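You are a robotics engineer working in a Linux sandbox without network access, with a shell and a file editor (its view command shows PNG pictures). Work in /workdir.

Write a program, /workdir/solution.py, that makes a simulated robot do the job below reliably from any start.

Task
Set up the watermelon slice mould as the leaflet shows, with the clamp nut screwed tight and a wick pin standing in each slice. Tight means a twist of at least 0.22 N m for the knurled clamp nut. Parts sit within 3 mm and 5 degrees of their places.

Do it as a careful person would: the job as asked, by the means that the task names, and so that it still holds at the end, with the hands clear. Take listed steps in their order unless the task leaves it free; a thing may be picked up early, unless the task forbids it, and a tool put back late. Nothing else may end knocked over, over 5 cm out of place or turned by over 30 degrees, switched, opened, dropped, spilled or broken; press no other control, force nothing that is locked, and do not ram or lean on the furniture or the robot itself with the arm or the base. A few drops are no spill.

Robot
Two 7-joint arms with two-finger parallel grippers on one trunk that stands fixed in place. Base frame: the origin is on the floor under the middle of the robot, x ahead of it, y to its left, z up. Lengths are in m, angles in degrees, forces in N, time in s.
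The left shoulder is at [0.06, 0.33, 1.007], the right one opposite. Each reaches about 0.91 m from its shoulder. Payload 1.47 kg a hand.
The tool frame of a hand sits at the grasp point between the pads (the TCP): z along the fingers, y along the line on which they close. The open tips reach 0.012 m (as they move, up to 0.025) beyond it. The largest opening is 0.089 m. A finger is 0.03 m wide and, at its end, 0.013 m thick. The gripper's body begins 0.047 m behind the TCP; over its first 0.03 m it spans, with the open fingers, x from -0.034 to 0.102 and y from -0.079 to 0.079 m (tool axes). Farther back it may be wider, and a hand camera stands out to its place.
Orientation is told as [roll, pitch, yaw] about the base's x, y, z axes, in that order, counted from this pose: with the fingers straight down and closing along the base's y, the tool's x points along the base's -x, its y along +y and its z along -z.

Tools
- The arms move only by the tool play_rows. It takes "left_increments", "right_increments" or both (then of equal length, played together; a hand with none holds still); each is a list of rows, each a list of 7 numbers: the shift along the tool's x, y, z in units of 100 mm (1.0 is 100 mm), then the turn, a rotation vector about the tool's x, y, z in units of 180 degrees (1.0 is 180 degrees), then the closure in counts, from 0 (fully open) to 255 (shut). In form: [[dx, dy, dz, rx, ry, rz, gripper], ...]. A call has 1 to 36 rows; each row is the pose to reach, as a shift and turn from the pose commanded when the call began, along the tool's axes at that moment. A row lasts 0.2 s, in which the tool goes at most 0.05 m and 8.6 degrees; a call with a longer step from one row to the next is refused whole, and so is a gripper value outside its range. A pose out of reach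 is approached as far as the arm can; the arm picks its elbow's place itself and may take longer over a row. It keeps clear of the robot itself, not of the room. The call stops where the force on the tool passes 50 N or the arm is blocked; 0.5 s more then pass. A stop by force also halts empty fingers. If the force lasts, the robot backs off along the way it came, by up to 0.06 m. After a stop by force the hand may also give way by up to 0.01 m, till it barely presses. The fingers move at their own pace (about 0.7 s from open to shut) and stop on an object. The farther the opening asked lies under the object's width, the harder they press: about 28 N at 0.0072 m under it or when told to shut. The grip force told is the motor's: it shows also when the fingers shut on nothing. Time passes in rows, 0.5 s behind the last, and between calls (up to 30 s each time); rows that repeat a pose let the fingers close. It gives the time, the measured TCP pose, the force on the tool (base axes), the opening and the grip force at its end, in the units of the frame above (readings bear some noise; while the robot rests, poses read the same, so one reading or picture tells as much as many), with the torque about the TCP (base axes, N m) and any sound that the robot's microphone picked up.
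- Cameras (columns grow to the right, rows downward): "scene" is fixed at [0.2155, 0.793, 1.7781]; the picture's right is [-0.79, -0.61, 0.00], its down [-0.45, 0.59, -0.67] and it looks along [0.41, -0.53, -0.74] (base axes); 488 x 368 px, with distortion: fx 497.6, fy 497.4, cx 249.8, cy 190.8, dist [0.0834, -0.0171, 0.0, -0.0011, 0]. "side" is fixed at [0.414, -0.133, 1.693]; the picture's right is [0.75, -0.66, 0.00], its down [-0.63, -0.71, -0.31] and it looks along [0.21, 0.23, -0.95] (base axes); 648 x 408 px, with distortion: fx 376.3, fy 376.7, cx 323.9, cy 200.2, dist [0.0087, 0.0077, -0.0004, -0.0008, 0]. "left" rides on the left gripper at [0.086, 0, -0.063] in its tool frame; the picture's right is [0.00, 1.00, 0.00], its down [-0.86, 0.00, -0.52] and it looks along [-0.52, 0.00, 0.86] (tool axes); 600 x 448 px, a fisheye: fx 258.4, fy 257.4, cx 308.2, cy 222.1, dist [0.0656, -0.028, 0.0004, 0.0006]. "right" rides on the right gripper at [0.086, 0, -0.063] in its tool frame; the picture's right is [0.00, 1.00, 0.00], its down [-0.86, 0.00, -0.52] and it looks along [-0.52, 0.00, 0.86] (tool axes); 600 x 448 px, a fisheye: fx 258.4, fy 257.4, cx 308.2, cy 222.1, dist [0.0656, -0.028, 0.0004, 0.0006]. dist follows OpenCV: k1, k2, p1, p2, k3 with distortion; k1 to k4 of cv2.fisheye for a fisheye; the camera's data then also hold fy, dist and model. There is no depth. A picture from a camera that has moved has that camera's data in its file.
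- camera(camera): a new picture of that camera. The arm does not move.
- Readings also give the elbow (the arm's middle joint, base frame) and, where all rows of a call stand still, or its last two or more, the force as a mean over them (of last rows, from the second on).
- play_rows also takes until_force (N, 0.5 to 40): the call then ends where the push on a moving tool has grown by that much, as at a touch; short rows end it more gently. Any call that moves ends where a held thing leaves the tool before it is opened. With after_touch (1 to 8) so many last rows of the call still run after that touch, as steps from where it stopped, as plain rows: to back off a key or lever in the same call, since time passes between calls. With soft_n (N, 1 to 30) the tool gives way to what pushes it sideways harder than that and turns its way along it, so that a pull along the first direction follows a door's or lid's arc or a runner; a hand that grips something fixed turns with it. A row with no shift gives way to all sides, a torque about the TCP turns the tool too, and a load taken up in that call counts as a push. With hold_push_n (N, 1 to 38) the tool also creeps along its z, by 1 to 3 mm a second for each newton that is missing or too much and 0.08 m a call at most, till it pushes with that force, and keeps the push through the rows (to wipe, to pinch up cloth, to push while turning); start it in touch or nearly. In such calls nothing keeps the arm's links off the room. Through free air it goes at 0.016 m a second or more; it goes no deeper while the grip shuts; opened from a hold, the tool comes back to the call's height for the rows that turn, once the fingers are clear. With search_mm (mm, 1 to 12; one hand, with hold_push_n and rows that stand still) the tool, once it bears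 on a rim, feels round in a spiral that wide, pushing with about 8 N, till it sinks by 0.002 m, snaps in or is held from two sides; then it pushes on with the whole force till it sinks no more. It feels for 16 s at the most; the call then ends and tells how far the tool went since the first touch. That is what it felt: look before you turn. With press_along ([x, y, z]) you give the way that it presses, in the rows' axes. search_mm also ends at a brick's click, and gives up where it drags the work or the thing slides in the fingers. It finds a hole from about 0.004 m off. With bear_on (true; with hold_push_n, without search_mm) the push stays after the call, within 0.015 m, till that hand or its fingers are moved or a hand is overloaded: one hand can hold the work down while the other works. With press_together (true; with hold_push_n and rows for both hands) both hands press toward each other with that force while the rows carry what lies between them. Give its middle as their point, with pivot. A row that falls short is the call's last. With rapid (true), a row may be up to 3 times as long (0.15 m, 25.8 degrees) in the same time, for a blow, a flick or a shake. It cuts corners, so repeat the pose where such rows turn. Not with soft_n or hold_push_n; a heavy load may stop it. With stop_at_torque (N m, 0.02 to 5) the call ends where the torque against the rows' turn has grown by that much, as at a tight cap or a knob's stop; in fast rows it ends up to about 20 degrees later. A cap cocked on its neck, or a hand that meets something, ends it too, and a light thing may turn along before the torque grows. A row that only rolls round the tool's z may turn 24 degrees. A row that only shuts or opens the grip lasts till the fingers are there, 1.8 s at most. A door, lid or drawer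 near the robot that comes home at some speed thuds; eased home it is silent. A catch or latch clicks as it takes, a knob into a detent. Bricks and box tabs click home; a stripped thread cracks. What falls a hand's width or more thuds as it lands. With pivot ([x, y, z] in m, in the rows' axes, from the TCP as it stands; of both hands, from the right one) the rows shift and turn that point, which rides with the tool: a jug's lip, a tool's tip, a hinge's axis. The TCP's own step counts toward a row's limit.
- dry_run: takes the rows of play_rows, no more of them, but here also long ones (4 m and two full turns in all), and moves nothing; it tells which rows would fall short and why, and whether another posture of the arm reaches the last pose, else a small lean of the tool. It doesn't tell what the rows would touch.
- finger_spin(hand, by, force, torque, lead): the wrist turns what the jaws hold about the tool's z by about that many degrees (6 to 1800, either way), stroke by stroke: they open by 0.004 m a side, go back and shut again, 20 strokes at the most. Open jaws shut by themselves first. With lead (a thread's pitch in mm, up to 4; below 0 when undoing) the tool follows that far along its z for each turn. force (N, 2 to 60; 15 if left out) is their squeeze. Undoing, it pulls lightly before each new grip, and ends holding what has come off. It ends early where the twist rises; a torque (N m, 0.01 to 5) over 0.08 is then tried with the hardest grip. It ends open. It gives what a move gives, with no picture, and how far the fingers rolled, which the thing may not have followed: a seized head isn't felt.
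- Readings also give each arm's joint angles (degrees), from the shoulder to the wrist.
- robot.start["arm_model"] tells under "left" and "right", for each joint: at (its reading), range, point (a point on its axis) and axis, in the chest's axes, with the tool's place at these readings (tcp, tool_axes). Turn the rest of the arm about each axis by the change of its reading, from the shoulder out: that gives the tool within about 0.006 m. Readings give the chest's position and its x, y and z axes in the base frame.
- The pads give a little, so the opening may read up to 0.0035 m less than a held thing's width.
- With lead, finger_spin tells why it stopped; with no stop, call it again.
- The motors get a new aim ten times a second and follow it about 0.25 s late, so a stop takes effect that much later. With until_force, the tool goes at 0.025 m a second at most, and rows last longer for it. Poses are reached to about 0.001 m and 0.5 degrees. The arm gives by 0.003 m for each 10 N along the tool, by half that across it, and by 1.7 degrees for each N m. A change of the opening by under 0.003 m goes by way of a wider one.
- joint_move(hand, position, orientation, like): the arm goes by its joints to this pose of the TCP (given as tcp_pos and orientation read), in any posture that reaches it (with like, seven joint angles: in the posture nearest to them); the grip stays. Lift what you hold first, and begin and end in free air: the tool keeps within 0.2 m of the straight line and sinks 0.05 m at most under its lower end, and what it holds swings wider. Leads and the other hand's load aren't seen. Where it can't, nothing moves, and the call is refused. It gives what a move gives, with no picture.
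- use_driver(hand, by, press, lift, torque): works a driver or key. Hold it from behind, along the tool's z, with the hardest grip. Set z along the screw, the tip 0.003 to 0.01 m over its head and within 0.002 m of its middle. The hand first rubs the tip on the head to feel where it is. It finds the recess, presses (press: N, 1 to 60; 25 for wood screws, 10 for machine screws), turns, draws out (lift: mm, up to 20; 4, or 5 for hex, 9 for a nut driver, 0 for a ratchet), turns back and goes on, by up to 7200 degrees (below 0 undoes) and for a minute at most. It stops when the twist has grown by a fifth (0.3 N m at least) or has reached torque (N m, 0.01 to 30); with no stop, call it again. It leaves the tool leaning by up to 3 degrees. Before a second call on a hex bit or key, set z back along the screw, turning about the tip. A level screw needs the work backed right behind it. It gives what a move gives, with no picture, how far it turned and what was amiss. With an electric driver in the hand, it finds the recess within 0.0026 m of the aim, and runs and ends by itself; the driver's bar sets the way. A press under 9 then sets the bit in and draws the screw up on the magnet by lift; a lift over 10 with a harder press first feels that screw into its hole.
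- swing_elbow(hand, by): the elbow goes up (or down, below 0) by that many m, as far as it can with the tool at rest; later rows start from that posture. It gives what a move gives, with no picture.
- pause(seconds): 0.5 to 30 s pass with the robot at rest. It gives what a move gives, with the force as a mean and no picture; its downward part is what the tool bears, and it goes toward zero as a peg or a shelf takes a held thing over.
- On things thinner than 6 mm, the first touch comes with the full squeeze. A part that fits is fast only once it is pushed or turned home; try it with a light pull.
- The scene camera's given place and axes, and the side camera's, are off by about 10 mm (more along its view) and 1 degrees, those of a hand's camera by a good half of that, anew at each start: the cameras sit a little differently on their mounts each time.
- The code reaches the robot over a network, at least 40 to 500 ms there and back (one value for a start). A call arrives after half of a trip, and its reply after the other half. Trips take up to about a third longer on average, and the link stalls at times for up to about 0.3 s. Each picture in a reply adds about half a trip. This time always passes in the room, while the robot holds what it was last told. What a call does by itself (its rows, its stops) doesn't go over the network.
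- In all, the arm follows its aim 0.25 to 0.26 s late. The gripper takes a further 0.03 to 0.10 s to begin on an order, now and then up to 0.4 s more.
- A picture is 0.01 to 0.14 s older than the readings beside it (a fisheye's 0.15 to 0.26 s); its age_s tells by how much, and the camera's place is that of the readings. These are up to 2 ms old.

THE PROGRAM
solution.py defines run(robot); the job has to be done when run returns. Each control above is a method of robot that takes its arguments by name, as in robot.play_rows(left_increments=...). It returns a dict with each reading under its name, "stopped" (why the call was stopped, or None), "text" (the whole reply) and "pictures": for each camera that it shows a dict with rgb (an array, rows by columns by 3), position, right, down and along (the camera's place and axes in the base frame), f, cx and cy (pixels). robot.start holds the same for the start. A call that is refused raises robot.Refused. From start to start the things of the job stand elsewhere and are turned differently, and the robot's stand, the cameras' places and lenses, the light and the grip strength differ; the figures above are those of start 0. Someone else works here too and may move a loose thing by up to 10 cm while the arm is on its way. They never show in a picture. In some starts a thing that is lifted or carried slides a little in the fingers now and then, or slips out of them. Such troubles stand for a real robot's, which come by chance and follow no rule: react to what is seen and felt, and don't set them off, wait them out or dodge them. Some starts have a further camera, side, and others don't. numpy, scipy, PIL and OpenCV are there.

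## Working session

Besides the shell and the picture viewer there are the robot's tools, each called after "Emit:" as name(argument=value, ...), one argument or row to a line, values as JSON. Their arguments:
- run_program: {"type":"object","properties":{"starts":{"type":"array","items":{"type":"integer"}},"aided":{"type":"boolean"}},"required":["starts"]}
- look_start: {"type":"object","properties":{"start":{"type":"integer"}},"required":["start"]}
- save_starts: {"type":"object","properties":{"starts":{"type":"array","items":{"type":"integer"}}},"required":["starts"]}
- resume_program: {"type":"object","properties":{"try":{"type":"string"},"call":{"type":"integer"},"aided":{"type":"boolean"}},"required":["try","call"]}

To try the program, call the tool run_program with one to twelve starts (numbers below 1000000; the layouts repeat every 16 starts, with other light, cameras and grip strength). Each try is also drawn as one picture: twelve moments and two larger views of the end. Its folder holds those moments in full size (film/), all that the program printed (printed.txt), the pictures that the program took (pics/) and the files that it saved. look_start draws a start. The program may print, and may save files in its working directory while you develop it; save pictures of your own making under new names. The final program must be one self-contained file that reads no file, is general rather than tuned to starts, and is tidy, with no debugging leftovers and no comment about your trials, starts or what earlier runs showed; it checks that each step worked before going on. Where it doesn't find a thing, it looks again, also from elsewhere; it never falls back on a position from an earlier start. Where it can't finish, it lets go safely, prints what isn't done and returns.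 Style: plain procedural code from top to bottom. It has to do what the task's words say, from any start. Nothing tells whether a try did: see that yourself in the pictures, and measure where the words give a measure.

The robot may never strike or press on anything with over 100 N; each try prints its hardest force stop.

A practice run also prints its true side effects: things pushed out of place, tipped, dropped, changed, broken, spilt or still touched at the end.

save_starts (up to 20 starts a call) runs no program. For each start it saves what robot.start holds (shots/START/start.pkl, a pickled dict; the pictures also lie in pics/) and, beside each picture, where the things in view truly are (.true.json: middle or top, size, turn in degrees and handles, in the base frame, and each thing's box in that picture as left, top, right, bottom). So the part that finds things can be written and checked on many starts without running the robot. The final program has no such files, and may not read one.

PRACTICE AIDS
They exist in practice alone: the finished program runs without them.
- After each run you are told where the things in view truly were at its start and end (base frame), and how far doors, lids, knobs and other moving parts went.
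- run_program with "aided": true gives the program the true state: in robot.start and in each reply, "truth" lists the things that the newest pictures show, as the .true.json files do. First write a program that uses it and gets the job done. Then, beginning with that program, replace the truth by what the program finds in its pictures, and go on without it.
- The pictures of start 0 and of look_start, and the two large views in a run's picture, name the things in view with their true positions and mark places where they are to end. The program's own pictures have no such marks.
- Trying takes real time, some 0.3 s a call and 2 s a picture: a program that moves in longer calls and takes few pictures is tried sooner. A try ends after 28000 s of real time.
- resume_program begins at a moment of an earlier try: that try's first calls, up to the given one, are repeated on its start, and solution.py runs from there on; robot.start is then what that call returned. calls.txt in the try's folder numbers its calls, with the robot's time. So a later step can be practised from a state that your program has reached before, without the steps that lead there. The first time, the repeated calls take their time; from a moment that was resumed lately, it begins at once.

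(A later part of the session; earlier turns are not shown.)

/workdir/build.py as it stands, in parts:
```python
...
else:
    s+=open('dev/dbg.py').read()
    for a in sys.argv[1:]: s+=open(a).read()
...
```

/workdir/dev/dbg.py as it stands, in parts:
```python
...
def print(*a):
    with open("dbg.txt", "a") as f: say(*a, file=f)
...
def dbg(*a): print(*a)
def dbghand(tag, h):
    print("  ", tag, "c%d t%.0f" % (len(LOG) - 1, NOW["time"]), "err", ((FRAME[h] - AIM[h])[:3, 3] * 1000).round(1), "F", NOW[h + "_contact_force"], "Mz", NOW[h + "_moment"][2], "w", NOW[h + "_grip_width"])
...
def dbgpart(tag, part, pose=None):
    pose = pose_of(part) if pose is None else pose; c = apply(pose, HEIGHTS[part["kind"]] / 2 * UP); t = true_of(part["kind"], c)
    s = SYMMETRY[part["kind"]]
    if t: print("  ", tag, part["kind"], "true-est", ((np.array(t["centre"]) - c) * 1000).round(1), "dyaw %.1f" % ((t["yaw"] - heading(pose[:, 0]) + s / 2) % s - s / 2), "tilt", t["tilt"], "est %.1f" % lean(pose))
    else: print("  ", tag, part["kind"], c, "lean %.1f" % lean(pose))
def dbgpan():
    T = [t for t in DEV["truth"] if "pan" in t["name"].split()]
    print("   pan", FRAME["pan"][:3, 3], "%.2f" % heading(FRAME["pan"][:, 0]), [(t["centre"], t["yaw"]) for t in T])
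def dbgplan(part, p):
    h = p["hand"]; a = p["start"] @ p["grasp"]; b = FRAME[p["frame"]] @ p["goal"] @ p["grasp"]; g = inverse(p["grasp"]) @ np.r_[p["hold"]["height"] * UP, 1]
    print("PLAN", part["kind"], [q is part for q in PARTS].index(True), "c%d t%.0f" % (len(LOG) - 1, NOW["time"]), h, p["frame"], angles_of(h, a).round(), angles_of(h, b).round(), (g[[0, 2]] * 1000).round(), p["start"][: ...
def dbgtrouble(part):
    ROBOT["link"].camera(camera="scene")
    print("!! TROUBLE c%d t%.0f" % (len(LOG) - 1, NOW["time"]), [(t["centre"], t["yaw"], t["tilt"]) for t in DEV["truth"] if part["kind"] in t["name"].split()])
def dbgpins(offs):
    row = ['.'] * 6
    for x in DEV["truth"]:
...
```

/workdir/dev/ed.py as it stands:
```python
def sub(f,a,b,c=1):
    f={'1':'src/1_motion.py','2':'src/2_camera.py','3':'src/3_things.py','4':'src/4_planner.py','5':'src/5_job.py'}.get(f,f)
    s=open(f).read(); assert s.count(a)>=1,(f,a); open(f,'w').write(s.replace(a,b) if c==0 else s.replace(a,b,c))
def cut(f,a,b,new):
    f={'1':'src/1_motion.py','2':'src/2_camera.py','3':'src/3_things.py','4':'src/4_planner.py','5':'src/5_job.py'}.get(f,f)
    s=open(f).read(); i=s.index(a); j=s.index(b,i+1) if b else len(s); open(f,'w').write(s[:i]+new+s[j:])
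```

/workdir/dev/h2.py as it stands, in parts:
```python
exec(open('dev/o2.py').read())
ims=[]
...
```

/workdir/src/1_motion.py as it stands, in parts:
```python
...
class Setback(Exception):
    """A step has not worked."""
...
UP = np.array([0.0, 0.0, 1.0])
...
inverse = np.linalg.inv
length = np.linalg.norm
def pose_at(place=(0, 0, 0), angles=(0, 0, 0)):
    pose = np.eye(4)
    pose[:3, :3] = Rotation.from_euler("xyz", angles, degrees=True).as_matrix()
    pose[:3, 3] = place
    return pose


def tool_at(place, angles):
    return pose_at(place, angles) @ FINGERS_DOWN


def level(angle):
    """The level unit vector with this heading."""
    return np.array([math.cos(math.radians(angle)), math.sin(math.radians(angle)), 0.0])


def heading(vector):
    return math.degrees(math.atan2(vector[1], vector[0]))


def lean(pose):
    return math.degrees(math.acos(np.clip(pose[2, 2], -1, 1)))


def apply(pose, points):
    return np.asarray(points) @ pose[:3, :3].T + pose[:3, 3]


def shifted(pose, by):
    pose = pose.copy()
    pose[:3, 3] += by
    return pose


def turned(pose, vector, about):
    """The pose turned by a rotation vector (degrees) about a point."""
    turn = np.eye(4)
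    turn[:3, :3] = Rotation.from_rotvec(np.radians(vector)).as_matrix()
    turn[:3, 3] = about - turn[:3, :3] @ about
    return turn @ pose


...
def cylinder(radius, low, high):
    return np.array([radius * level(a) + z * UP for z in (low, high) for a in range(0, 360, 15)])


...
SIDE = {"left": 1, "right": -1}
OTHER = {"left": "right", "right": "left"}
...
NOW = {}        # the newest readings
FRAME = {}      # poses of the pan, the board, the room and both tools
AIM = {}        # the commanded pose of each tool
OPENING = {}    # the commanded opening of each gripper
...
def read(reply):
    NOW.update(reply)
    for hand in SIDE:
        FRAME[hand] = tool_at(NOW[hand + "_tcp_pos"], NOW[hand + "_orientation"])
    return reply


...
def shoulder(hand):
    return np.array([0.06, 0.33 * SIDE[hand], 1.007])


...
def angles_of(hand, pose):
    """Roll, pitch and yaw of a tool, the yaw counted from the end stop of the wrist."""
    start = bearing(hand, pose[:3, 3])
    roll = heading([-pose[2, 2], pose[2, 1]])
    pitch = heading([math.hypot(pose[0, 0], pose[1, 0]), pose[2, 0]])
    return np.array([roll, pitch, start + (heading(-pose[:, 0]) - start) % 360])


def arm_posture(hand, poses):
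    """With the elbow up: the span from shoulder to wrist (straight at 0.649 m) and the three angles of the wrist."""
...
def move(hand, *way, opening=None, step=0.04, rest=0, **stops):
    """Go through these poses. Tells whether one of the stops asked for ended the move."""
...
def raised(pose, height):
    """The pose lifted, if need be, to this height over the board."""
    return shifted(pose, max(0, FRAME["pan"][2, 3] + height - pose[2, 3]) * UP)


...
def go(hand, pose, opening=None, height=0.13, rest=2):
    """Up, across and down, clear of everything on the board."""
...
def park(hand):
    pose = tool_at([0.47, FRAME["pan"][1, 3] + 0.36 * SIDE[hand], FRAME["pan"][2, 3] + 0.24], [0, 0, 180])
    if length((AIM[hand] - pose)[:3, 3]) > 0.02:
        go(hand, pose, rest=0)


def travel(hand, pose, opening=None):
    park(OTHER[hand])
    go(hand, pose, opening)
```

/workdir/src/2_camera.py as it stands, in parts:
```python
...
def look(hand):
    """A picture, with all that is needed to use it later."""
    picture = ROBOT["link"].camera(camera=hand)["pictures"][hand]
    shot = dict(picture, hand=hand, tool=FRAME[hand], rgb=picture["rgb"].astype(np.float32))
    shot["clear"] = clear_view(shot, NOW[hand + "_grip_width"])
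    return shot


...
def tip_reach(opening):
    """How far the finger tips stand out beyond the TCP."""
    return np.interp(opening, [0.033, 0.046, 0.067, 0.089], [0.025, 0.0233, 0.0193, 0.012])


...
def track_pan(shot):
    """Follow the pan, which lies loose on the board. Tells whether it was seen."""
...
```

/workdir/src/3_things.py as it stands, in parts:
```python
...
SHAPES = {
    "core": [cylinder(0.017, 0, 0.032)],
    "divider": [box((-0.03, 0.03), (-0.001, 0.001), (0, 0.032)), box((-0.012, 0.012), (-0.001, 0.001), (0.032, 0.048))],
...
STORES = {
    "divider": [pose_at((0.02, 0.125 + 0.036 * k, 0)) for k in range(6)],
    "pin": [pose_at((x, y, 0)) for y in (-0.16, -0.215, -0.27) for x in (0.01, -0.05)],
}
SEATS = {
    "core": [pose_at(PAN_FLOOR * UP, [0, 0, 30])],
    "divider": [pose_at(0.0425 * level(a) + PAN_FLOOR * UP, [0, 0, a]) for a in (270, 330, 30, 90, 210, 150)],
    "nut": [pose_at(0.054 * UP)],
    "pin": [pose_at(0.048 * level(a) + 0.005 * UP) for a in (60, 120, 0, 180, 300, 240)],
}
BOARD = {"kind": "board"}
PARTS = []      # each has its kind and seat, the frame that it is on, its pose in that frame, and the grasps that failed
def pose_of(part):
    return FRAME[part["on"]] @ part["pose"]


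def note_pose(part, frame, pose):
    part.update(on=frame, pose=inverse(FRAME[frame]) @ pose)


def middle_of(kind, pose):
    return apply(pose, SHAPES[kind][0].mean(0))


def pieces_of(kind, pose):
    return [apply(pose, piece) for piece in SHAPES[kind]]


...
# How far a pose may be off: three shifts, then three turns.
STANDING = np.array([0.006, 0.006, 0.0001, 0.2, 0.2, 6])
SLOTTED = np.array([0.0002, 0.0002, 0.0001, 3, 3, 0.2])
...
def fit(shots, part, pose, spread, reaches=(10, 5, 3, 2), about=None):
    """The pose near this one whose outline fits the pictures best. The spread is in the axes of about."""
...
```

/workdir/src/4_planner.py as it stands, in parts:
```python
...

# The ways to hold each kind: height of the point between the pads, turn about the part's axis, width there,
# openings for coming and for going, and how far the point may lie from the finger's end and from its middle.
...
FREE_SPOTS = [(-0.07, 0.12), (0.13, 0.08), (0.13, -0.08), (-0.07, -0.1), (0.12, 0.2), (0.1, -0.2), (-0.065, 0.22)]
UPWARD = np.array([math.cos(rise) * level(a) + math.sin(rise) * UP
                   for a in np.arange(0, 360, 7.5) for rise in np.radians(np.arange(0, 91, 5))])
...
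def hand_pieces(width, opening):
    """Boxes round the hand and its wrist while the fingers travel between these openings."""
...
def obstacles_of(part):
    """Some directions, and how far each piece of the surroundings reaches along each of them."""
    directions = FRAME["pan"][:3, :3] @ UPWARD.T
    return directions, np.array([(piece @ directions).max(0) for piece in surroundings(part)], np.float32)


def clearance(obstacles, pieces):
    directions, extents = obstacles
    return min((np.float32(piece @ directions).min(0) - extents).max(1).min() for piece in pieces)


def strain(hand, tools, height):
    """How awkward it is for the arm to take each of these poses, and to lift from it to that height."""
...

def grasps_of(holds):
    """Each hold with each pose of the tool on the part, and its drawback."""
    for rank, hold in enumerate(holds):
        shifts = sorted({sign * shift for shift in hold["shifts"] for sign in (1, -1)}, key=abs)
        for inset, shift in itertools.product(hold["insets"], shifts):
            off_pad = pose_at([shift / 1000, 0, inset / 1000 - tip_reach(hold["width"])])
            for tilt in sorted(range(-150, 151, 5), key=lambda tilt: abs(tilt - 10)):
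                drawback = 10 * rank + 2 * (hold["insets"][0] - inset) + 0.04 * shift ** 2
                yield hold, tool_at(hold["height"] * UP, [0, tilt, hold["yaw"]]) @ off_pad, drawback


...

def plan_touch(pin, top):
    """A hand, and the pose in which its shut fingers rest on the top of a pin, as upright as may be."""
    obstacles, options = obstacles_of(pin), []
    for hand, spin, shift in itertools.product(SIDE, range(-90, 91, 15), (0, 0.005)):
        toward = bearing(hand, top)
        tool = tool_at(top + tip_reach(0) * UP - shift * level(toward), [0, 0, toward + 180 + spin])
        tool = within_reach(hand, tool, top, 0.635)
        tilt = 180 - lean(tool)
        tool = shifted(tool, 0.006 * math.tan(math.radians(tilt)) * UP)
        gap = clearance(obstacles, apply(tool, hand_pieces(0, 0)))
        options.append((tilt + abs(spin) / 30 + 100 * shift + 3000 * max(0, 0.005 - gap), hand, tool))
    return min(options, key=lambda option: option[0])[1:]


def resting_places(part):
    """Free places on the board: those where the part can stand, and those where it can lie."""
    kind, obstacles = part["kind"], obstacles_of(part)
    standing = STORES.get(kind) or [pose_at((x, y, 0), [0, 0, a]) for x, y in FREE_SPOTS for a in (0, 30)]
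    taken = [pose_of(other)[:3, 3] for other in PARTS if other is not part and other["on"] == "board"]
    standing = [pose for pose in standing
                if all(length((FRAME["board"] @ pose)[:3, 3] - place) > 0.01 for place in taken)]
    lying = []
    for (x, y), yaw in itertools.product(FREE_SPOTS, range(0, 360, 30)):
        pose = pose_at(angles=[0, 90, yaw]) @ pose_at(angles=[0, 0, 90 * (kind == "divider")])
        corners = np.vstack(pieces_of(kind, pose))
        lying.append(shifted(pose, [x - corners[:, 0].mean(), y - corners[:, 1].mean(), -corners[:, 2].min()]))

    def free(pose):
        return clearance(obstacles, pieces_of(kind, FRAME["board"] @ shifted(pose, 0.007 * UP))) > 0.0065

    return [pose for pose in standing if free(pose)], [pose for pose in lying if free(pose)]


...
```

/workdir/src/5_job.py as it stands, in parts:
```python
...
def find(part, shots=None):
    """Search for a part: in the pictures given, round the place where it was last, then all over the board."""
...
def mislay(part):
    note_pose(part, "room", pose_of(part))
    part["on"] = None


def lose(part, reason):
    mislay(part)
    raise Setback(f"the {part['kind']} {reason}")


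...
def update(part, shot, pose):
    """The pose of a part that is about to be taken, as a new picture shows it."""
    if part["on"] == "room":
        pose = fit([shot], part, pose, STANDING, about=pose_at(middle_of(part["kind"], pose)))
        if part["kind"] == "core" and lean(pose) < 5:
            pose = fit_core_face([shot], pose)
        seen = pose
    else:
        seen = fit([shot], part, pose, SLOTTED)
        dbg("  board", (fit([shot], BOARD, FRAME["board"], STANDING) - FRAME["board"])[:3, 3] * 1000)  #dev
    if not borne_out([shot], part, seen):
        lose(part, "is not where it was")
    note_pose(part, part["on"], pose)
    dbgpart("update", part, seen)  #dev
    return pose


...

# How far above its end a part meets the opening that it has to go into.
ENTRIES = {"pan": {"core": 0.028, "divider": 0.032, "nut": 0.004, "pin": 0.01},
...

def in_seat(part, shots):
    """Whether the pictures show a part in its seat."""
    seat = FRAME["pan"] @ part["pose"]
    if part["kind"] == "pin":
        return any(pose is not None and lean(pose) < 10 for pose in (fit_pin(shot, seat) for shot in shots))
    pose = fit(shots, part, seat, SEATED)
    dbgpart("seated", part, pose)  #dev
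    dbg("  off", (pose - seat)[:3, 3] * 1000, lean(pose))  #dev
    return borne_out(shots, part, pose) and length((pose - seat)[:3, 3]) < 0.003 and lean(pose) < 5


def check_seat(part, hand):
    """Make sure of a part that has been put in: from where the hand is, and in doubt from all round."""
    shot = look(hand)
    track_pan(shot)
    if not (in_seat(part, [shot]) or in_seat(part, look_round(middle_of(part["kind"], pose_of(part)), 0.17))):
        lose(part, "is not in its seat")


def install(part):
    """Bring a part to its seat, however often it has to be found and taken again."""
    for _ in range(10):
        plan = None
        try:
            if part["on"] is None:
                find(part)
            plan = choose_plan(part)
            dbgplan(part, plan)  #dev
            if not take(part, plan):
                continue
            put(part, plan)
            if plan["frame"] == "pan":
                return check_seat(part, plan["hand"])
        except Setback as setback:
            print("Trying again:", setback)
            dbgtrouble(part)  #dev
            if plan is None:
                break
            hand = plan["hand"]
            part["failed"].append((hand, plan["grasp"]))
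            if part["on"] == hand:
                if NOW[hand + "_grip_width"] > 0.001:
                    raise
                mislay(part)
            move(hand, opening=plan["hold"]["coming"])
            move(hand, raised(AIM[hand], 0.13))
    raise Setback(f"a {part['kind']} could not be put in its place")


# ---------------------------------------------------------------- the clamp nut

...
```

View /workdir/v/h1.png

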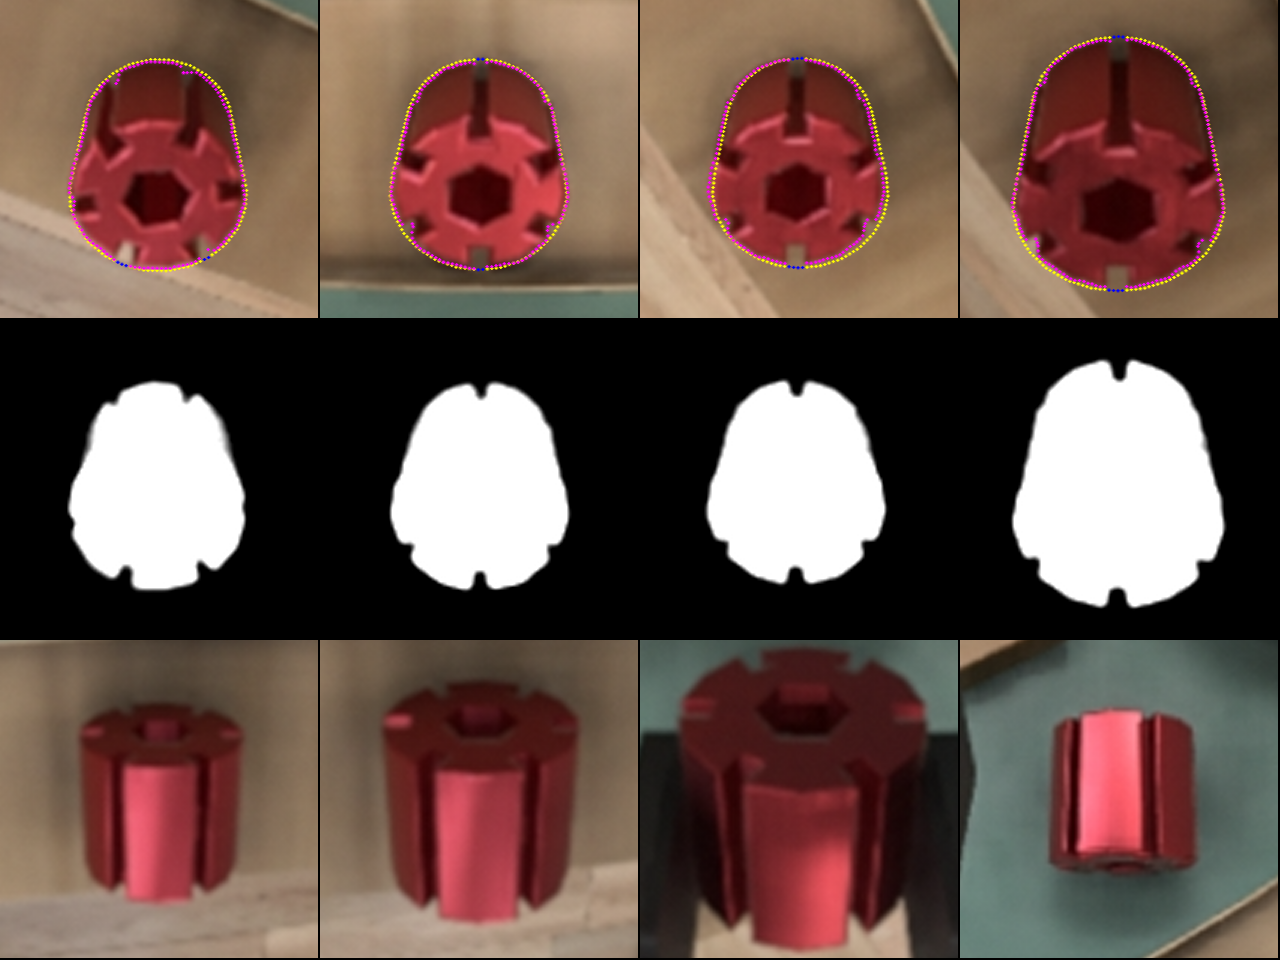

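```bash
cd /workdir && python3 - <<'E'
exec(open('dev/ed.py').read())
sub('3','STANDING = np.array([0.006, 0.006, 0.0001, 0.2, 0.2, 6])','STANDING = np.array([0.006, 0.006, 0, 0, 0, 6])')
sub('3','cylinder(0.017, 0, 0.032)','cylinder(0.0167, 0, 0.032)')
sub('3','"nut": [pose_at(0.054 * UP)]','"nut": [pose_at(0.0547 * UP)]')
cut('4','# The ways to hold each kind','UPWARD =','''def hold_at(point, axes, width, play, insets, shifts=(0,), tilts=range(-30, 31, 10), press=0):
    """A way to hold a part, in mm.

    The point lies between the pads. They close along the first of the axes and come from the second, at one
    of the tilts. The play is how much wider than the part they open, when they come and when they go. The
    point may lie by one of the insets from the end of the fingers and by one of the shifts from their middle.
    On a thin part, the fingers press on by so much, to reach whatever it lies on.
    """
    closing, side = (np.eye(3)["xyz".index(axis)] for axis in axes)
    frame = pose_at(np.array(point) / 1000)
    frame[:3, :3] = np.c_[np.cross(closing, side), closing, side]
    return dict(frame=frame, width=width / 1000, coming=(width + play[0]) / 1000, going=(width + play[1]) / 1000,
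                insets=insets, shifts=shifts, tilts=tilts, press=press / 1000)


# The first hold of a kind puts it in its seat; by the second, a flat thing is offered to the other hand.
ALL_ROUND, FROM_BELOW = range(-180, 180, 10), range(120, 241, 10)
HOLDS = {
    "core": [hold_at((0, 0, 23), "yz", 34, (20, 10), (10, 6), (0, 6, -6), range(-110, 111, 5)),
             hold_at((0, 0, 9), "yz", 34, (16, 10), (8, 4), (0, 6, -6), FROM_BELOW),
             hold_at((0, 0, 16), "zy", 32, (14, 8), (4, -6))],
    "divider": [hold_at((0, 0, 36), "yz", 2, (16, 7), (10, 7), (0, 6, -6), range(-60, 61, 5)),
                hold_at((0, 0, 14), "xy", 60, (10, 8), (0,), press=4),
                hold_at((0, 0, 24), "zy", 48, (10, 8), (0,), press=4),
                hold_at((28, 0, 16), "zy", 32, (10, 8), (0,), tilts=(-10, 0, 10), press=3),
                *[hold_at((x, 0, z), "yz", 2, (9, 7), (4,), (0, 10, -10), ALL_ROUND)
                  for x, z in ((25, 27), (25, 5), (0, 5), (7, 43))]],
    "nut": [hold_at((0, 0, 30), "yz", 32, (18, 10), (8, 5), (0, 6, -6), range(-105, 106, 5)),
            hold_at((0, 0, 2), "yz", 38, (14, 10), (8,), (0,), FROM_BELOW),
            hold_at((0, 0, 19), "zy", 38, (14, 8), (4, -6))],
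    "pin": [hold_at((0, 0, 55), "yz", 12, (16, 3.5), (6, 3.6), (0, 4, -4, 8, -8, 11, -11), range(-60, 61, 5)),
            hold_at((0, 0, 27), "xy", 3, (12, 8), (1,), tilts=range(-15, 16, 5), press=3),
            hold_at((0, 0, 55), "yz", 12, (7, 5), (4, 2), (0, 10, -10), ALL_ROUND),
            *[hold_at((0, 0, z), "xy", 3, (7, 5), (3, 1), (0, 10, -10), range(-60, 61, 15)) for z in (6, 18)]],
}
SYMMETRY = {"core": 60, "divider": 180, "nut": 15, "pin": 15}
FREE_SPOTS = [(-0.065, 0.12), (0.13, 0.08), (0.13, -0.08), (-0.06, -0.11), (0.12, 0.2), (0.1, -0.2), (-0.065, 0.22)]
''')
cut('4','def grasps_of(holds):','def plan_touch','''def grasps_of(holds, flips=(0,)):
    """Each hold with each pose of the tool on the part, and its drawback."""
    grasps = []
    for rank, hold in enumerate(holds):
        for inset, shift, tilt, flip in itertools.product(hold["insets"], hold["shifts"], hold["tilts"], flips):
            tool = hold["frame"] @ tool_at((0, 0, 0), [0, tilt, 0]) @ pose_at(angles=[0, 0, flip])
            off_pad = pose_at([shift / 1000, 0, inset / 1000 - tip_reach(hold["width"])])
            grasps.append((hold, tool @ off_pad, 3 * rank + 2 * (hold["insets"][0] - inset) + 0.04 * shift ** 2))
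    return grasps


def carrying_height(kind):
    return HOLDS[kind][0]["frame"][2, 3] + 0.112


def alike(poses, step):
    """The poses, and those that differ from them by steps round the part's axis."""
    return [pose @ pose_at(angles=[0, 0, angle]) for pose in poses for angle in range(0, 360, step)]


def plan_move(part, grasps, starts, ends, hands=tuple(SIDE)):
    """The cheapest grasp that takes a part at one of the starts and leaves it at one of the ends, or None.

    If starts or ends is None, that half of the move is left open.
    """
    def best(poses, opening, limit):
        if poses is None:
            return 0, None
        costs = strain(hand, np.reshape(poses, (-1, 4, 4)) @ grasp, carrying_height(part["kind"]))
        found = np.inf, None
        for i in np.argsort(costs):
            if costs[i] >= min(limit, found[0]):
                break
            gap = clearance(obstacles, apply(poses[i] @ grasp, hand_pieces(hold["width"], opening)))
            if gap > 0.0002:
                found = min(found, (costs[i] + 2000 * max(0, 0.008 - gap), poses[i]), key=lambda option: option[0])
        return found

    obstacles, plan, lowest = obstacles_of(part), None, 1000
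    for (hold, grasp, cost), hand in itertools.product(grasps, hands):
        cost += 3 * sum(who == hand and length(grasp - how) < 0.4 for who, how in part["failed"])
        first, start = best(starts, hold["coming"], lowest - cost) if cost < lowest else (np.inf, None)
        second, end = best(ends, hold["going"], lowest - cost - first) if cost + first < lowest else (np.inf, None)
        if cost + first + second < lowest:
            lowest = cost + first + second
            plan = dict(hand=hand, hold=hold, grasp=grasp, start=start, end=end)
    return plan


''')
cut('4','def resting_places(part):',None,'''def resting_places(part, poses):
    """The part, turned as in these poses, on each other spot of the mat that is free."""
    kind, obstacles, places = part["kind"], obstacles_of(part), []
    for (x, y), pose in itertools.product(FREE_SPOTS, poses):
        spot = apply(FRAME["board"], (x, y, 0))
        corners = np.vstack([*pieces_of(kind, pose), pose[:3, 3]])
        pose = shifted(pose, spot - [*(corners.min(0) + corners.max(0))[:2] / 2, corners[:, 2].min()])
        free = clearance(obstacles, pieces_of(kind, shifted(pose, 0.012 * UP))) > 0.0115
        if free and length(spot - middle_of(kind, pose_of(part))) > 0.045:
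            places.append(pose)
    return places


def plan_hand_over(part, starts, seats):
    """One hand lifts a flat part and holds it out, so that the other can take it by its top."""
    kind = part["kind"]
    for giver in sorted(SIDE, key=lambda hand: length(starts[0][:3, 3] - shoulder(hand))):
        giving = plan_move(part, grasps_of(HOLDS[kind][1:2]), starts, None, [giver])
        if giving:
            meetings = np.array([pose_at(apply(FRAME["board"], (x, y, 0.16)), [0, -out, 0])
                                 @ pose_at(angles=[0, 45, -90 * SIDE[giver]]) @ pose_at(angles=[0, 0, 90])
                                 for x in (0, -0.04) for y in (-0.2, -0.1, 0, 0.1) for out in (0, 15, 30)])
            meetings = meetings[strain(giver, meetings @ giving["grasp"], 0.18) < 14]
            grasps = grasps_of([dict(HOLDS[kind][0], tilts=range(-25, 26, 5))])
            taking = plan_move(part, grasps + grasps_of([dict(grasps[0][0])], (180,)), meetings, seats, [OTHER[giver]])
            if taking:
                return dict(giving, then=dict(taking, seat=True))
    return None


def choose_plan(part):
    """Straight to its seat; else by way of the other hand or of the mat; else just out of where it lies."""
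    kind, pose = part["kind"], pose_of(part)
    starts, seats = (alike([place], SYMMETRY[kind]) for place in (pose, FRAME["pan"] @ part["seat"]))
    usual, every = grasps_of(HOLDS[kind][:1]), grasps_of(HOLDS[kind], (0, 180))
    plan = plan_move(part, usual, starts, seats) if kind != "core" or lean(pose) < 1 else None
    if plan:
        return dict(plan, seat=True)
    if kind in STORES:
        plan = plan_hand_over(part, starts, seats)
    else:
        plan = plan_move(part, usual, starts, alike(resting_places(part, [np.eye(4)]), 30))
    lying = [pose_at(angles=[0, 90, yaw]) @ pose_at(angles=[0, 0, 90]) for yaw in (135, 180, 225)]
    return (plan or plan_move(part, every, starts, alike(resting_places(part, lying), max(30, SYMMETRY[kind])))
            or plan_move(part, every, starts, None))
''')
cut('5','# How far above its end a part meets','def in_seat','''ENTRY = {"core": 0.028, "divider": 0.032, "nut": 0.0035, "pin": 0.01}   # how far over its seat a part meets the opening
NUDGES = [(0, 0), (1, 0), (0, 1), (-1, 0), (0, -1), (1, 1), (-1, 1), (-1, -1), (1, -1), (2, 0), (0, 2), (-2, 0), (0, -2)]


def backed_off(tool, distance):
    """The pose drawn back upward, in the plane of the pads."""
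    way = UP - tool[2, 1] * tool[:3, 1]
    return shifted(tool, distance * way / length(way))


def holds_something(hand):
    return OPENING[hand] == 0 and NOW[hand + "_grip_width"] > 0.001


def close_on(part, plan, pose):
    """Feel down to the grasp and shut the fingers. Tells whether they hold the part."""
    hand, hold, tool = plan["hand"], plan["hold"], pose @ plan["grasp"]
    if not move(hand, backed_off(tool, 0.008), until_force=8):
        move(hand, backed_off(tool, -hold["press"]), step=0.003, rest=1, until_force=6)
    dbghand("at", hand)  #dev
    if (FRAME[hand] - tool)[2, 3] > 0.004:
        return False
    move(hand, opening=0)
    dbghand("shut", hand)  #dev
    if not (holds_something(hand) and -0.004 < NOW[hand + "_grip_width"] - hold["width"] < 0.002):
        return False
    note_pose(part, hand, pose)
    part["pose"][1, 3] = inverse(plan["grasp"])[1, 3]
    return True


def take(part, plan):
    """Close the fingers on a part and lift it. Tells whether the plan still held."""
    hand, grasp, pose = plan["hand"], plan["grasp"], plan["start"]
    travel(hand, backed_off(pose @ grasp, 0.06), plan["hold"]["coming"])
    for closer in (True, False) if part["on"] == "room" else (False,):
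        pose = update(part, look(hand), pose)
        change = inverse(plan["start"]) @ pose
        if length(change[:3, 3]) > 0.003 or abs(heading(change[:, 0])) > 8:
            return False
        if closer and move(hand, backed_off(pose @ grasp, 0.03), rest=2, until_force=8):
            lose(part, "is in the way of the fingers")
    if not close_on(part, plan, pose):
        lose(part, "is not between the fingers")
    move(hand, shifted(AIM[hand], 0.021 * UP), step=0.007)
    dbgpart("lifted", part)  #dev
    return True


def hand_over(part, giving, taking):
    giver, taker = giving["hand"], taking["hand"]
    go(giver, taking["start"] @ inverse(part["pose"]), height=carrying_height(part["kind"]))
    dbgpart("offered", part)  #dev
    go(taker, backed_off(pose_of(part) @ taking["grasp"], 0.05), taking["hold"]["coming"])
    if not close_on(part, taking, pose_of(part)):
        move(taker, backed_off(AIM[taker], 0.05), opening=taking["hold"]["coming"], step=0.01)
        raise Setback(f"the {part['kind']} was not handed over")
    move(giver, opening=giving["hold"]["going"])
    move(giver, AIM[giver] @ pose_at(-0.06 * UP), step=0.02)
    park(giver)
    dbgpart("handed", part)  #dev


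def lower(hand, goal, entry):
    """Go down till the part meets something, slowest at the opening. Returns the height left over the goal."""
    heights = [AIM[hand][2, 3] - goal[2, 3]]
    while heights[-1] > -0.004:
        heights.append(heights[-1] - (0.002 if -0.003 < heights[-1] - entry < 0.006 else 0.004))
    move(hand, *[shifted(goal, height * UP) for height in heights[1:]], rest=2, until_force=6)
    dbghand("down %.1f" % (1000 * (FRAME[hand] - goal)[2, 3]), hand)  #dev
    return (FRAME[hand] - goal)[2, 3]


def feel_in(hand, goal, entry):
    """Feel for the opening and lower the part into it. One that has slid in the fingers comes to rest early."""
    ahead = level(heading(goal[:, 1]) + 90)
    height = entry + 0.014
    for x, y in NUDGES:
        aim = shifted(goal, 0.0015 * (x * ahead + y * np.cross(UP, ahead)))
        clear = shifted(AIM[hand], (goal[2, 3] + max(height, entry) + 0.005 - AIM[hand][2, 3]) * UP)
        move(hand, clear, shifted(aim, (clear - goal)[2, 3] * UP))
        height = lower(hand, aim, entry)
        if height < entry - min(0.005, 0.45 * entry):
            break
        dbg("!! blocked")  #dev
    else:
        return False
    before = entry
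    while 0.0015 < height < before - 0.001:
        aim = shifted(aim, (FRAME[hand] - aim)[:3, 3] * [1, 1, 0])
        before, height = height, lower(hand, aim, entry)
    return True


def let_go(plan):
    move(plan["hand"], opening=plan["hold"]["going"])
    move(plan["hand"], backed_off(AIM[plan["hand"]], 0.055), step=0.025, rest=2)


def put_in(part, plan):
    """Carry a part to its seat, feel it in and let go."""
    hand, kind = plan["hand"], part["kind"]
    seat = inverse(FRAME["pan"]) @ plan["end"]
    go(hand, shifted(plan["end"] @ inverse(part["pose"]), (ENTRY[kind] + 0.022) * UP), height=carrying_height(kind))
    track_pan(look(hand))
    dbgpan()  #dev
    dbgpart("hover", part)  #dev
    if not feel_in(hand, FRAME["pan"] @ seat @ inverse(part["pose"]), ENTRY[kind]):
        raise Setback(f"the {kind} does not go in")
    dbgpart("in", part)  #dev
    part.update(on="pan", pose=seat)
    let_go(plan)


def put_down(part, plan):
    """Set a part down on the mat: as planned, or else turned as it is."""
    hand, end = plan["hand"], plan["end"]
    if end is None:
        poses = [turned(pose_of(part), yaw * UP, np.zeros(3)) for yaw in range(0, 360, 30)]
        grasp = (plan["hold"], inverse(part["pose"]), 0)
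        end = (plan_move(part, [grasp], None, resting_places(part, poses), [hand]) or plan)["end"]
    if end is None:
        raise Setback(f"there is no room for the {part['kind']}")
    goal = end @ inverse(part["pose"])
    go(hand, shifted(goal, 0.025 * UP), height=carrying_height(part["kind"]))
    lower(hand, goal, 0)
    mislay(part)
    let_go(plan)


''')
cut('5','def install(part):','# ---------------------------------------------------------------- the clamp nut','''def withdraw(part, plan):
    """After a setback: set down what is still held, and bring the hand up."""
    hand = plan["hand"]
    part["failed"].append((hand, plan["grasp"]))
    if part["on"] == hand and holds_something(hand):
        try:
            move(hand, raised(AIM[hand], carrying_height(part["kind"])), step=0.01)
            return put_down(part, dict(plan, end=None))
        except Setback as setback:
            print("Not set down:", setback)
    if part["on"] == hand:
        mislay(part)
    move(hand, opening=plan["hold"]["coming"])
    move(hand, raised(AIM[hand], 0.13))


def install(part):
    """Bring a part to its seat, however often it has to be found and taken again."""
    for _ in range(12):
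        if part["on"] is None:
            find(part)
        plan = choose_plan(part)
        dbgplan(part, plan)  #dev
        if plan is None:
            break
        try:
            if not take(part, plan):
                continue
            if "then" in plan:
                hand_over(part, plan, plan["then"])
                plan = plan["then"]
            if "seat" not in plan:
                put_down(part, plan)
                continue
            put_in(part, plan)
            return check_seat(part, plan["hand"])
        except Setback as setback:
            print("Trying again:", setback)
            dbgtrouble(part)  #dev
            withdraw(part, plan["then"] if part["on"] == OTHER[plan["hand"]] else plan)
    raise Setback(f"a {part['kind']} could not be put in its place")


''')
sub('5','''        dbg("  board", (fit([shot], BOARD, FRAME["board"], STANDING) - FRAME["board"])[:3, 3] * 1000)  #dev
''','')
cut('dev/dbg.py','def dbgplan','def dbgtrouble','''def dbgplan(part, p):
    head = "PLAN %s %d c%d t%.0f" % (part["kind"], [q is part for q in PARTS].index(True), len(LOG) - 1, NOW.get("time", 0))
    if p is None: print(head, "NONE", pose_of(part)[:3].round(3).tolist())
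    while p:
        h = p["hand"]; g = apply(inverse(p["grasp"]), p["hold"]["frame"][:3, 3])
        print(head, h, "seat" if "seat" in p else "over" if "then" in p else "mat", "hold", (p["hold"]["frame"][:3, 3] * 1000).round(), *[angles_of(h, p[k] @ p["grasp"]).round() if p[k] is not None else "-" for k in ("start", "end")], (g[[0, 2]] * 1000).round(), p["start"][:3, 3].round(3), "lean %.0f" % lean(p["start"]), "" if "seat" in p or p["end"] is None else (p["end"][:3, 3].round(3), round(lean(p["end"]))))
        p = p.get("then"); head = "   then"
''')
E
cat > dev/p2.py <<'E'
exec(open('dev/o2.py').read())
LOG=[0]
src=open('dev/dbg.py').read(); exec(src[src.index('def dbgplan'):src.index('def dbgtrouble')])
LAY={0:((0.685,0.08),(0.609,0.356),(0.842,-0.103)),1:((0.635,0.03),(0.64,0.418),(0.539,-0.13)),2:((0.685,-0.02),(0.673,0.364),(0.853,0.194)),3:((0.635,0.08),(0.551,0.327),(0.808,0.281)),4:((0.635,0.08),(0.722,0.264),(0.836,0.206)),5:((0.635,0.03),(0.798,0.27),(0.561,0.151)),6:((0.635,0.03),(0.799,0.214),(0.733,0.254)),7:((0.635,0.08),(0.582,0.354),(0.731,-0.192)),8:((0.635,0.08),(0.721,0.256),(0.777,-0.167)),9:((0.635,0.08),(0.556,0.34),(0.70,-0.223)),10:((0.635,-0.07),(0.753,-0.024),(0.54,-0.319)),11:((0.735,0.08),(0.677,0.305),(0.859,0.178)),12:((0.635,0.08),(0.778,-0.062),(0.535,-0.186)),13:((0.635,0.13),(0.578,0.256),(0.784,-0.084)),14:((0.635,0.13),(0.725,0.426),(0.695,-0.138)),15:((0.685,0.13),(0.807,-0.064),(0.686,-0.192))}
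def scene(k,done=0):
    pan,core,nut=LAY[k]; FRAME.update(pan=pose_at([*pan,0.739]),board=pose_at([*pan,0.739]),room=np.eye(4))
    PARTS[:] = [dict(kind=kind, seat=seat, failed=[], on="board" if kind in STORES else "room", pose=STORES[kind][i] if kind in STORES else pose_at([*(core if kind=='core' else nut),0.739],[0,0,17])) for kind in SEATS for i, seat in enumerate(SEATS[kind])]
    for p in PARTS[:done]: seat_it(p)
def seat_it(p): p.update(on='pan',pose=p['seat'] if p['kind']!='nut' else pose_at(0.047*UP))
E
cat > dev/p3.py <<'E'
exec(open('dev/p2.py').read())
rng=np.random.default_rng(1)
for k in (11,13,10):
    scene(k); t=time.time()
    for p in PARTS:
        pl=choose_plan(p); seat_it(p)
        if pl is None or 'seat' not in pl: dbgplan(p,pl)
    print(k,time.time()-t)
    for i in (0,3,7,10):
        scene(k,i); p=PARTS[i]
        for yaw in (0,100,200):
            pose=pose_at(angles=[0,84.7 if i==10 else 90,yaw])@pose_at(angles=[0,0,90]); c=np.vstack(pieces_of(p['kind'],pose)+[pose[:3,3]])
            pose=shifted(pose,apply(FRAME['pan'],(0.11,-0.07,0))-[*c.mean(0)[:2],c[:,2].min()-(0.0015 if i==10 else 0)]); p.update(on='room',pose=pose)
            t=time.time(); dbgplan(p,choose_plan(p)); print('    %.1fs'%(time.time()-t))
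E
python3 dev/p3.py 2>&1 | cut -c1-200
```

```text
11 13.849462985992432
PLAN core 0 c0 t0 NONE [[0.0, -0.0, 1.0, 0.829], [1.0, 0.0, 0.0, 0.01], [-0.0, 1.0, 0.0, 0.756]]
    1.6s
PLAN core 0 c0 t0 NONE [[-0.985, -0.0, -0.174, 0.848], [-0.174, -0.0, 0.985, -0.005], [-0.0, 1.0, 0.0, 0.756]]
    2.5s
PLAN core 0 c0 t0 NONE [[0.342, 0.0, -0.94, 0.86], [-0.94, -0.0, -0.342, 0.015], [-0.0, 1.0, 0.0, 0.756]]
    1.7s
PLAN divider 3 c0 t0 NONE [[0.0, -0.0, 1.0, 0.819], [1.0, 0.0, 0.0, 0.01], [-0.0, 1.0, 0.0, 0.74]]
    1.9s
PLAN divider 3 c0 t0 NONE [[-0.985, -0.0, -0.174, 0.85], [-0.174, -0.0, 0.985, -0.016], [-0.0, 1.0, 0.0, 0.74]]
    1.8s
PLAN divider 3 c0 t0 NONE [[0.342, 0.0, -0.94, 0.87], [-0.94, -0.0, -0.342, 0.019], [-0.0, 1.0, 0.0, 0.74]]
    1.8s
PLAN nut 7 c0 t0 NONE [[0.0, -0.0, 1.0, 0.831], [1.0, 0.0, 0.0, 0.01], [-0.0, 1.0, 0.0, 0.758]]
    1.6s
PLAN nut 7 c0 t0 NONE [[-0.985, -0.0, -0.174, 0.847], [-0.174, -0.0, 0.985, -0.004], [-0.0, 1.0, 0.0, 0.758]]
    2.3s
PLAN nut 7 c0 t0 right mat hold [ 0.  0. 30.] [-18.  34. 190.] [ -0.  35. 180.] [-6. 20.] [0.858 0.015 0.758] lean 90 (array([ 0.854, -0.12 ,  0.758]), 90)
    1.7s
PLAN pin 10 c0 t0 NONE [[0.0, -0.092, 0.996, 0.792], [1.0, 0.0, 0.0, 0.01], [-0.0, 0.996, 0.092, 0.742]]
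    3.5s
PLAN pin 10 c0 t0 NONE [[-0.985, 0.016, -0.173, 0.854], [-0.174, -0.091, 0.981, -0.042], [-0.0, 0.996, 0.092, 0.742]]
    4.0s
PLAN pin 10 c0 t0 NONE [[0.342, 0.087, -0.936, 0.895], [-0.94, 0.032, -0.341, 0.028], [-0.0, 0.996, 0.092, 0.742]]
    4.5s
13 20.935100317001343
PLAN core 0 c0 t0 left mat hold [ 0.  0. 16.] [-0. 20. 90.] [ -0.  20. 225.] [-0. 21.] [0.729 0.06  0.756] lean 90 (array([0.766, 0.319, 0.756]), 90)
    1.4s
PLAN core 0 c0 t0 left mat hold [ 0.  0. 16.] [ -0.  10. 190.] [ -0.  10. 225.] [ 0. 21.] [0.748 0.045 0.756] lean 90 (array([0.766, 0.319, 0.756]), 90)
    1.7s
PLAN core 0 c0 t0 left mat hold [ 0.  0. 16.] [  0.  10. 110.] [  0.  10. 135.] [ 0. 21.] [0.76  0.065 0.756] lean 90 (array([0.776, 0.221, 0.756]), 90)
    1.5s
PLAN divider 3 c0 t0 NONE [[0.0, -0.0, 1.0, 0.719], [1.0, 0.0, 0.0, 0.06], [-0.0, 1.0, 0.0, 0.74]]
    2.5s
PLAN divider 3 c0 t0 NONE [[-0.985, -0.0, -0.174, 0.75], [-0.174, -0.0, 0.985, 0.034], [-0.0, 1.0, 0.0, 0.74]]
    2.5s
PLAN divider 3 c0 t0 NONE [[0.342, 0.0, -0.94, 0.77], [-0.94, -0.0, -0.342, 0.069], [-0.0, 1.0, 0.0, 0.74]]
    2.4s
PLAN nut 7 c0 t0 left mat hold [ 0.  0. 30.] [  0.  15. 180.] [ 0. 15. 45.] [ 0. 17.] [0.731 0.06  0.758] lean 90 (array([0.582, 0.262, 0.758]), 90)
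    1.7s
PLAN nut 7 c0 t0 left mat hold [ 0.  0. 19.] [ -0.  10. 190.] [ -0.  10. 225.] [ 0. 20.] [0.747 0.046 0.758] lean 90 (array([0.767, 0.318, 0.758]), 90)
    3.9s
PLAN nut 7 c0 t0 left seat hold [ 0.  0. 30.] [ 16. -24.  13.] [ 0. 65. 90.] [ 6. 20.] [0.758 0.065 0.758] lean 90 
    0.8s
PLAN pin 10 c0 t0 left mat hold [ 0.  0. 55.] [  0.  15. 180.] [ 0. 10. 45.] [-10.  23.] [0.692 0.06  0.742] lean 85 (array([0.593, 0.273, 0.745]), 90)
    3.1s
PLAN pin 10 c0 t0 left mat hold [ 0.  0. 18.] [ -0.  25. 100.] [ -0.  30. 135.] [-10.  24.] [0.754 0.008 0.742] lean 85 (array([ 0.758, -0.093,  0.745]), 90)
    4.9s
PLAN pin 10 c0 t0 left mat hold [ 0.  0. 55.] [ -0.  15. 200.] [ -0.  20. 180.] [-10.  23.] [0.795 0.078 0.742] lean 85 (array([0.785, 0.33 , 0.745]), 90)
    6.5s
10 19.896612644195557
PLAN core 0 c0 t0 right mat hold [ 0.  0. 16.] [  0.  10. 270.] [  0.  10. 135.] [ 0. 21.] [ 0.729 -0.14   0.756] lean 90 (array([ 0.746, -0.259,  0.756]), 90)
    1.5s
PLAN core 0 c0 t0 right mat hold [ 0.  0. 16.] [ -0.  10. 190.] [ -0.  10. 225.] [ 0. 21.] [ 0.748 -0.155  0.756] lean 90 (array([0.581, 0.139, 0.756]), 90)
    1.6s
PLAN core 0 c0 t0 right mat hold [ 0.  0. 16.] [  0.  10. 110.] [  0.  10. 135.] [ 0. 21.] [ 0.76  -0.135  0.756] lean 90 (array([ 0.746, -0.259,  0.756]), 90)
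    2.0s
PLAN divider 3 c0 t0 NONE [[0.0, -0.0, 1.0, 0.719], [1.0, 0.0, 0.0, -0.14], [-0.0, 1.0, 0.0, 0.74]]
    3.0s
PLAN divider 3 c0 t0 NONE [[-0.985, -0.0, -0.174, 0.75], [-0.174, -0.0, 0.985, -0.166], [-0.0, 1.0, 0.0, 0.74]]
    2.5s
PLAN divider 3 c0 t0 NONE [[0.342, 0.0, -0.94, 0.77], [-0.94, -0.0, -0.342, -0.131], [-0.0, 1.0, 0.0, 0.74]]
    2.0s
PLAN nut 7 c0 t0 right mat hold [ 0.  0. 30.] [  0.  10. 180.] [  0.  10. 315.] [ 0. 17.] [ 0.731 -0.14   0.758] lean 90 (array([0.582, 0.038, 0.758]), 90)
    1.1s
PLAN nut 7 c0 t0 right mat hold [ 0.  0. 19.] [ -0.   5. 190.] [ -0.  20. 225.] [ 0. 20.] [ 0.747 -0.154  0.758] lean 90 (array([0.582, 0.138, 0.758]), 90)
    3.1s
PLAN nut 7 c0 t0 right mat hold [ 0.  0. 19.] [ -0.  -5. 290.] [ -0.  10. 225.] [ 0. 20.] [ 0.758 -0.135  0.758] lean 90 (array([0.582, 0.138, 0.758]), 90)
    3.1s
PLAN pin 10 c0 t0 right mat hold [ 0.  0. 55.] [  0.   5. 180.] [  0.  -0. 315.] [ 0. 23.] [ 0.692 -0.14   0.742] lean 85 (array([0.593, 0.027, 0.745]), 90)
    3.4s
PLAN pin 10 c0 t0 NONE [[-0.985, 0.016, -0.173, 0.754], [-0.174, -0.091, 0.981, -0.192], [-0.0, 0.996, 0.092, 0.742]]
    6.5s
PLAN pin 10 c0 t0 right over hold [ 0.  0. 27.] [ -0.  10. 200.] - [-0. 24.] [ 0.795 -0.122  0.742] lean 85 
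   then left seat hold [ 0.  0. 55.] [ 46.  11. 191.] [  0.  15. 150.] [-4. 19.] [ 0.635 -0.17   0.899] lean 45 
    2.1s
```

```bash
cd /workdir && cat > dev/p4.py <<'E'
exec(open('dev/p2.py').read())
scene(13,3); p=PARTS[3]
for yaw in (0,100,200):
    pose=pose_at(angles=[0,90,yaw])@pose_at(angles=[0,0,90]); c=np.vstack(pieces_of(p['kind'],pose)+[pose[:3,3]])
    pose=shifted(pose,apply(FRAME['pan'],(0.11,-0.07,0))-[*c.mean(0)[:2],c[:,2].min()]); p.update(on='room',pose=pose)
    ob=obstacles_of(p)
    for hold,g,c in grasps_of([dict(HOLDS['divider'][1],tilts=[0])],(0,180)):
        T=pose@g; print(yaw,T[:3,3],[(h,np.round(arm_posture(h,T),2),strain(h,T[None],0.148)) for h in SIDE],[round(1000*float(clearance(ob,[q])),1) for q in apply(T,hand_pieces(hold['width'],hold['coming']))])
E
python3 dev/p4.py
```

```text
0 [0.7326 0.06   0.7606] [('left', array([  0.65,  -0.  ,  76.3 , 158.13]), array([inf])), ('right', array([   0.7 ,   -0.  ,   77.29, -149.89]), array([inf]))] [1.0, 3.8, -0.2, 1.0, 34.6, 46.6, 5.6, 5.6, 48.6]
0 [0.7326 0.06   0.7606] [('left', array([  0.65,  -0.  ,  76.3 , -21.87]), array([inf])), ('right', array([ 0.7 , -0.  , 77.29, 30.11]), array([inf]))] [1.0, 34.6, 46.6, 1.0, 3.8, -0.2, 15.0, 43.9, 48.6]
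100 [0.7471 0.0478 0.7606] [('left', array([ 0.67,  0.  , 77.29, 57.68]), array([inf])), ('right', array([  0.71,  -0.  ,  77.29, 108.8 ]), array([inf]))] [1.0, 15.0, 6.4, 1.0, 34.6, 46.6, 21.6, 30.8, 48.8]
100 [0.7471 0.0478 0.7606] [('left', array([   0.67,    0.  ,   77.29, -122.32]), array([inf])), ('right', array([  0.71,  -0.  ,  77.29, -71.2 ]), array([inf]))] [1.0, 34.6, 46.6, 1.0, 15.0, 6.4, 6.2, 21.6, 51.0]
200 [0.7566 0.0642 0.7606] [('left', array([  0.67,   0.  ,  77.29, -40.88]), array([inf])), ('right', array([ 0.72,  0.  , 77.29,  9.51]), array([inf]))] [1.0, 34.6, 46.6, 1.0, 10.7, 0.6, 19.3, 20.3, 49.7]
200 [0.7566 0.0642 0.7606] [('left', array([  0.67,   0.  ,  77.29, 139.12]), array([inf])), ('right', array([   0.72,    0.  ,   77.29, -170.49]), array([inf]))] [1.0, 10.7, 0.6, 1.0, 34.6, 46.6, 5.6, 21.6, 50.4]
```

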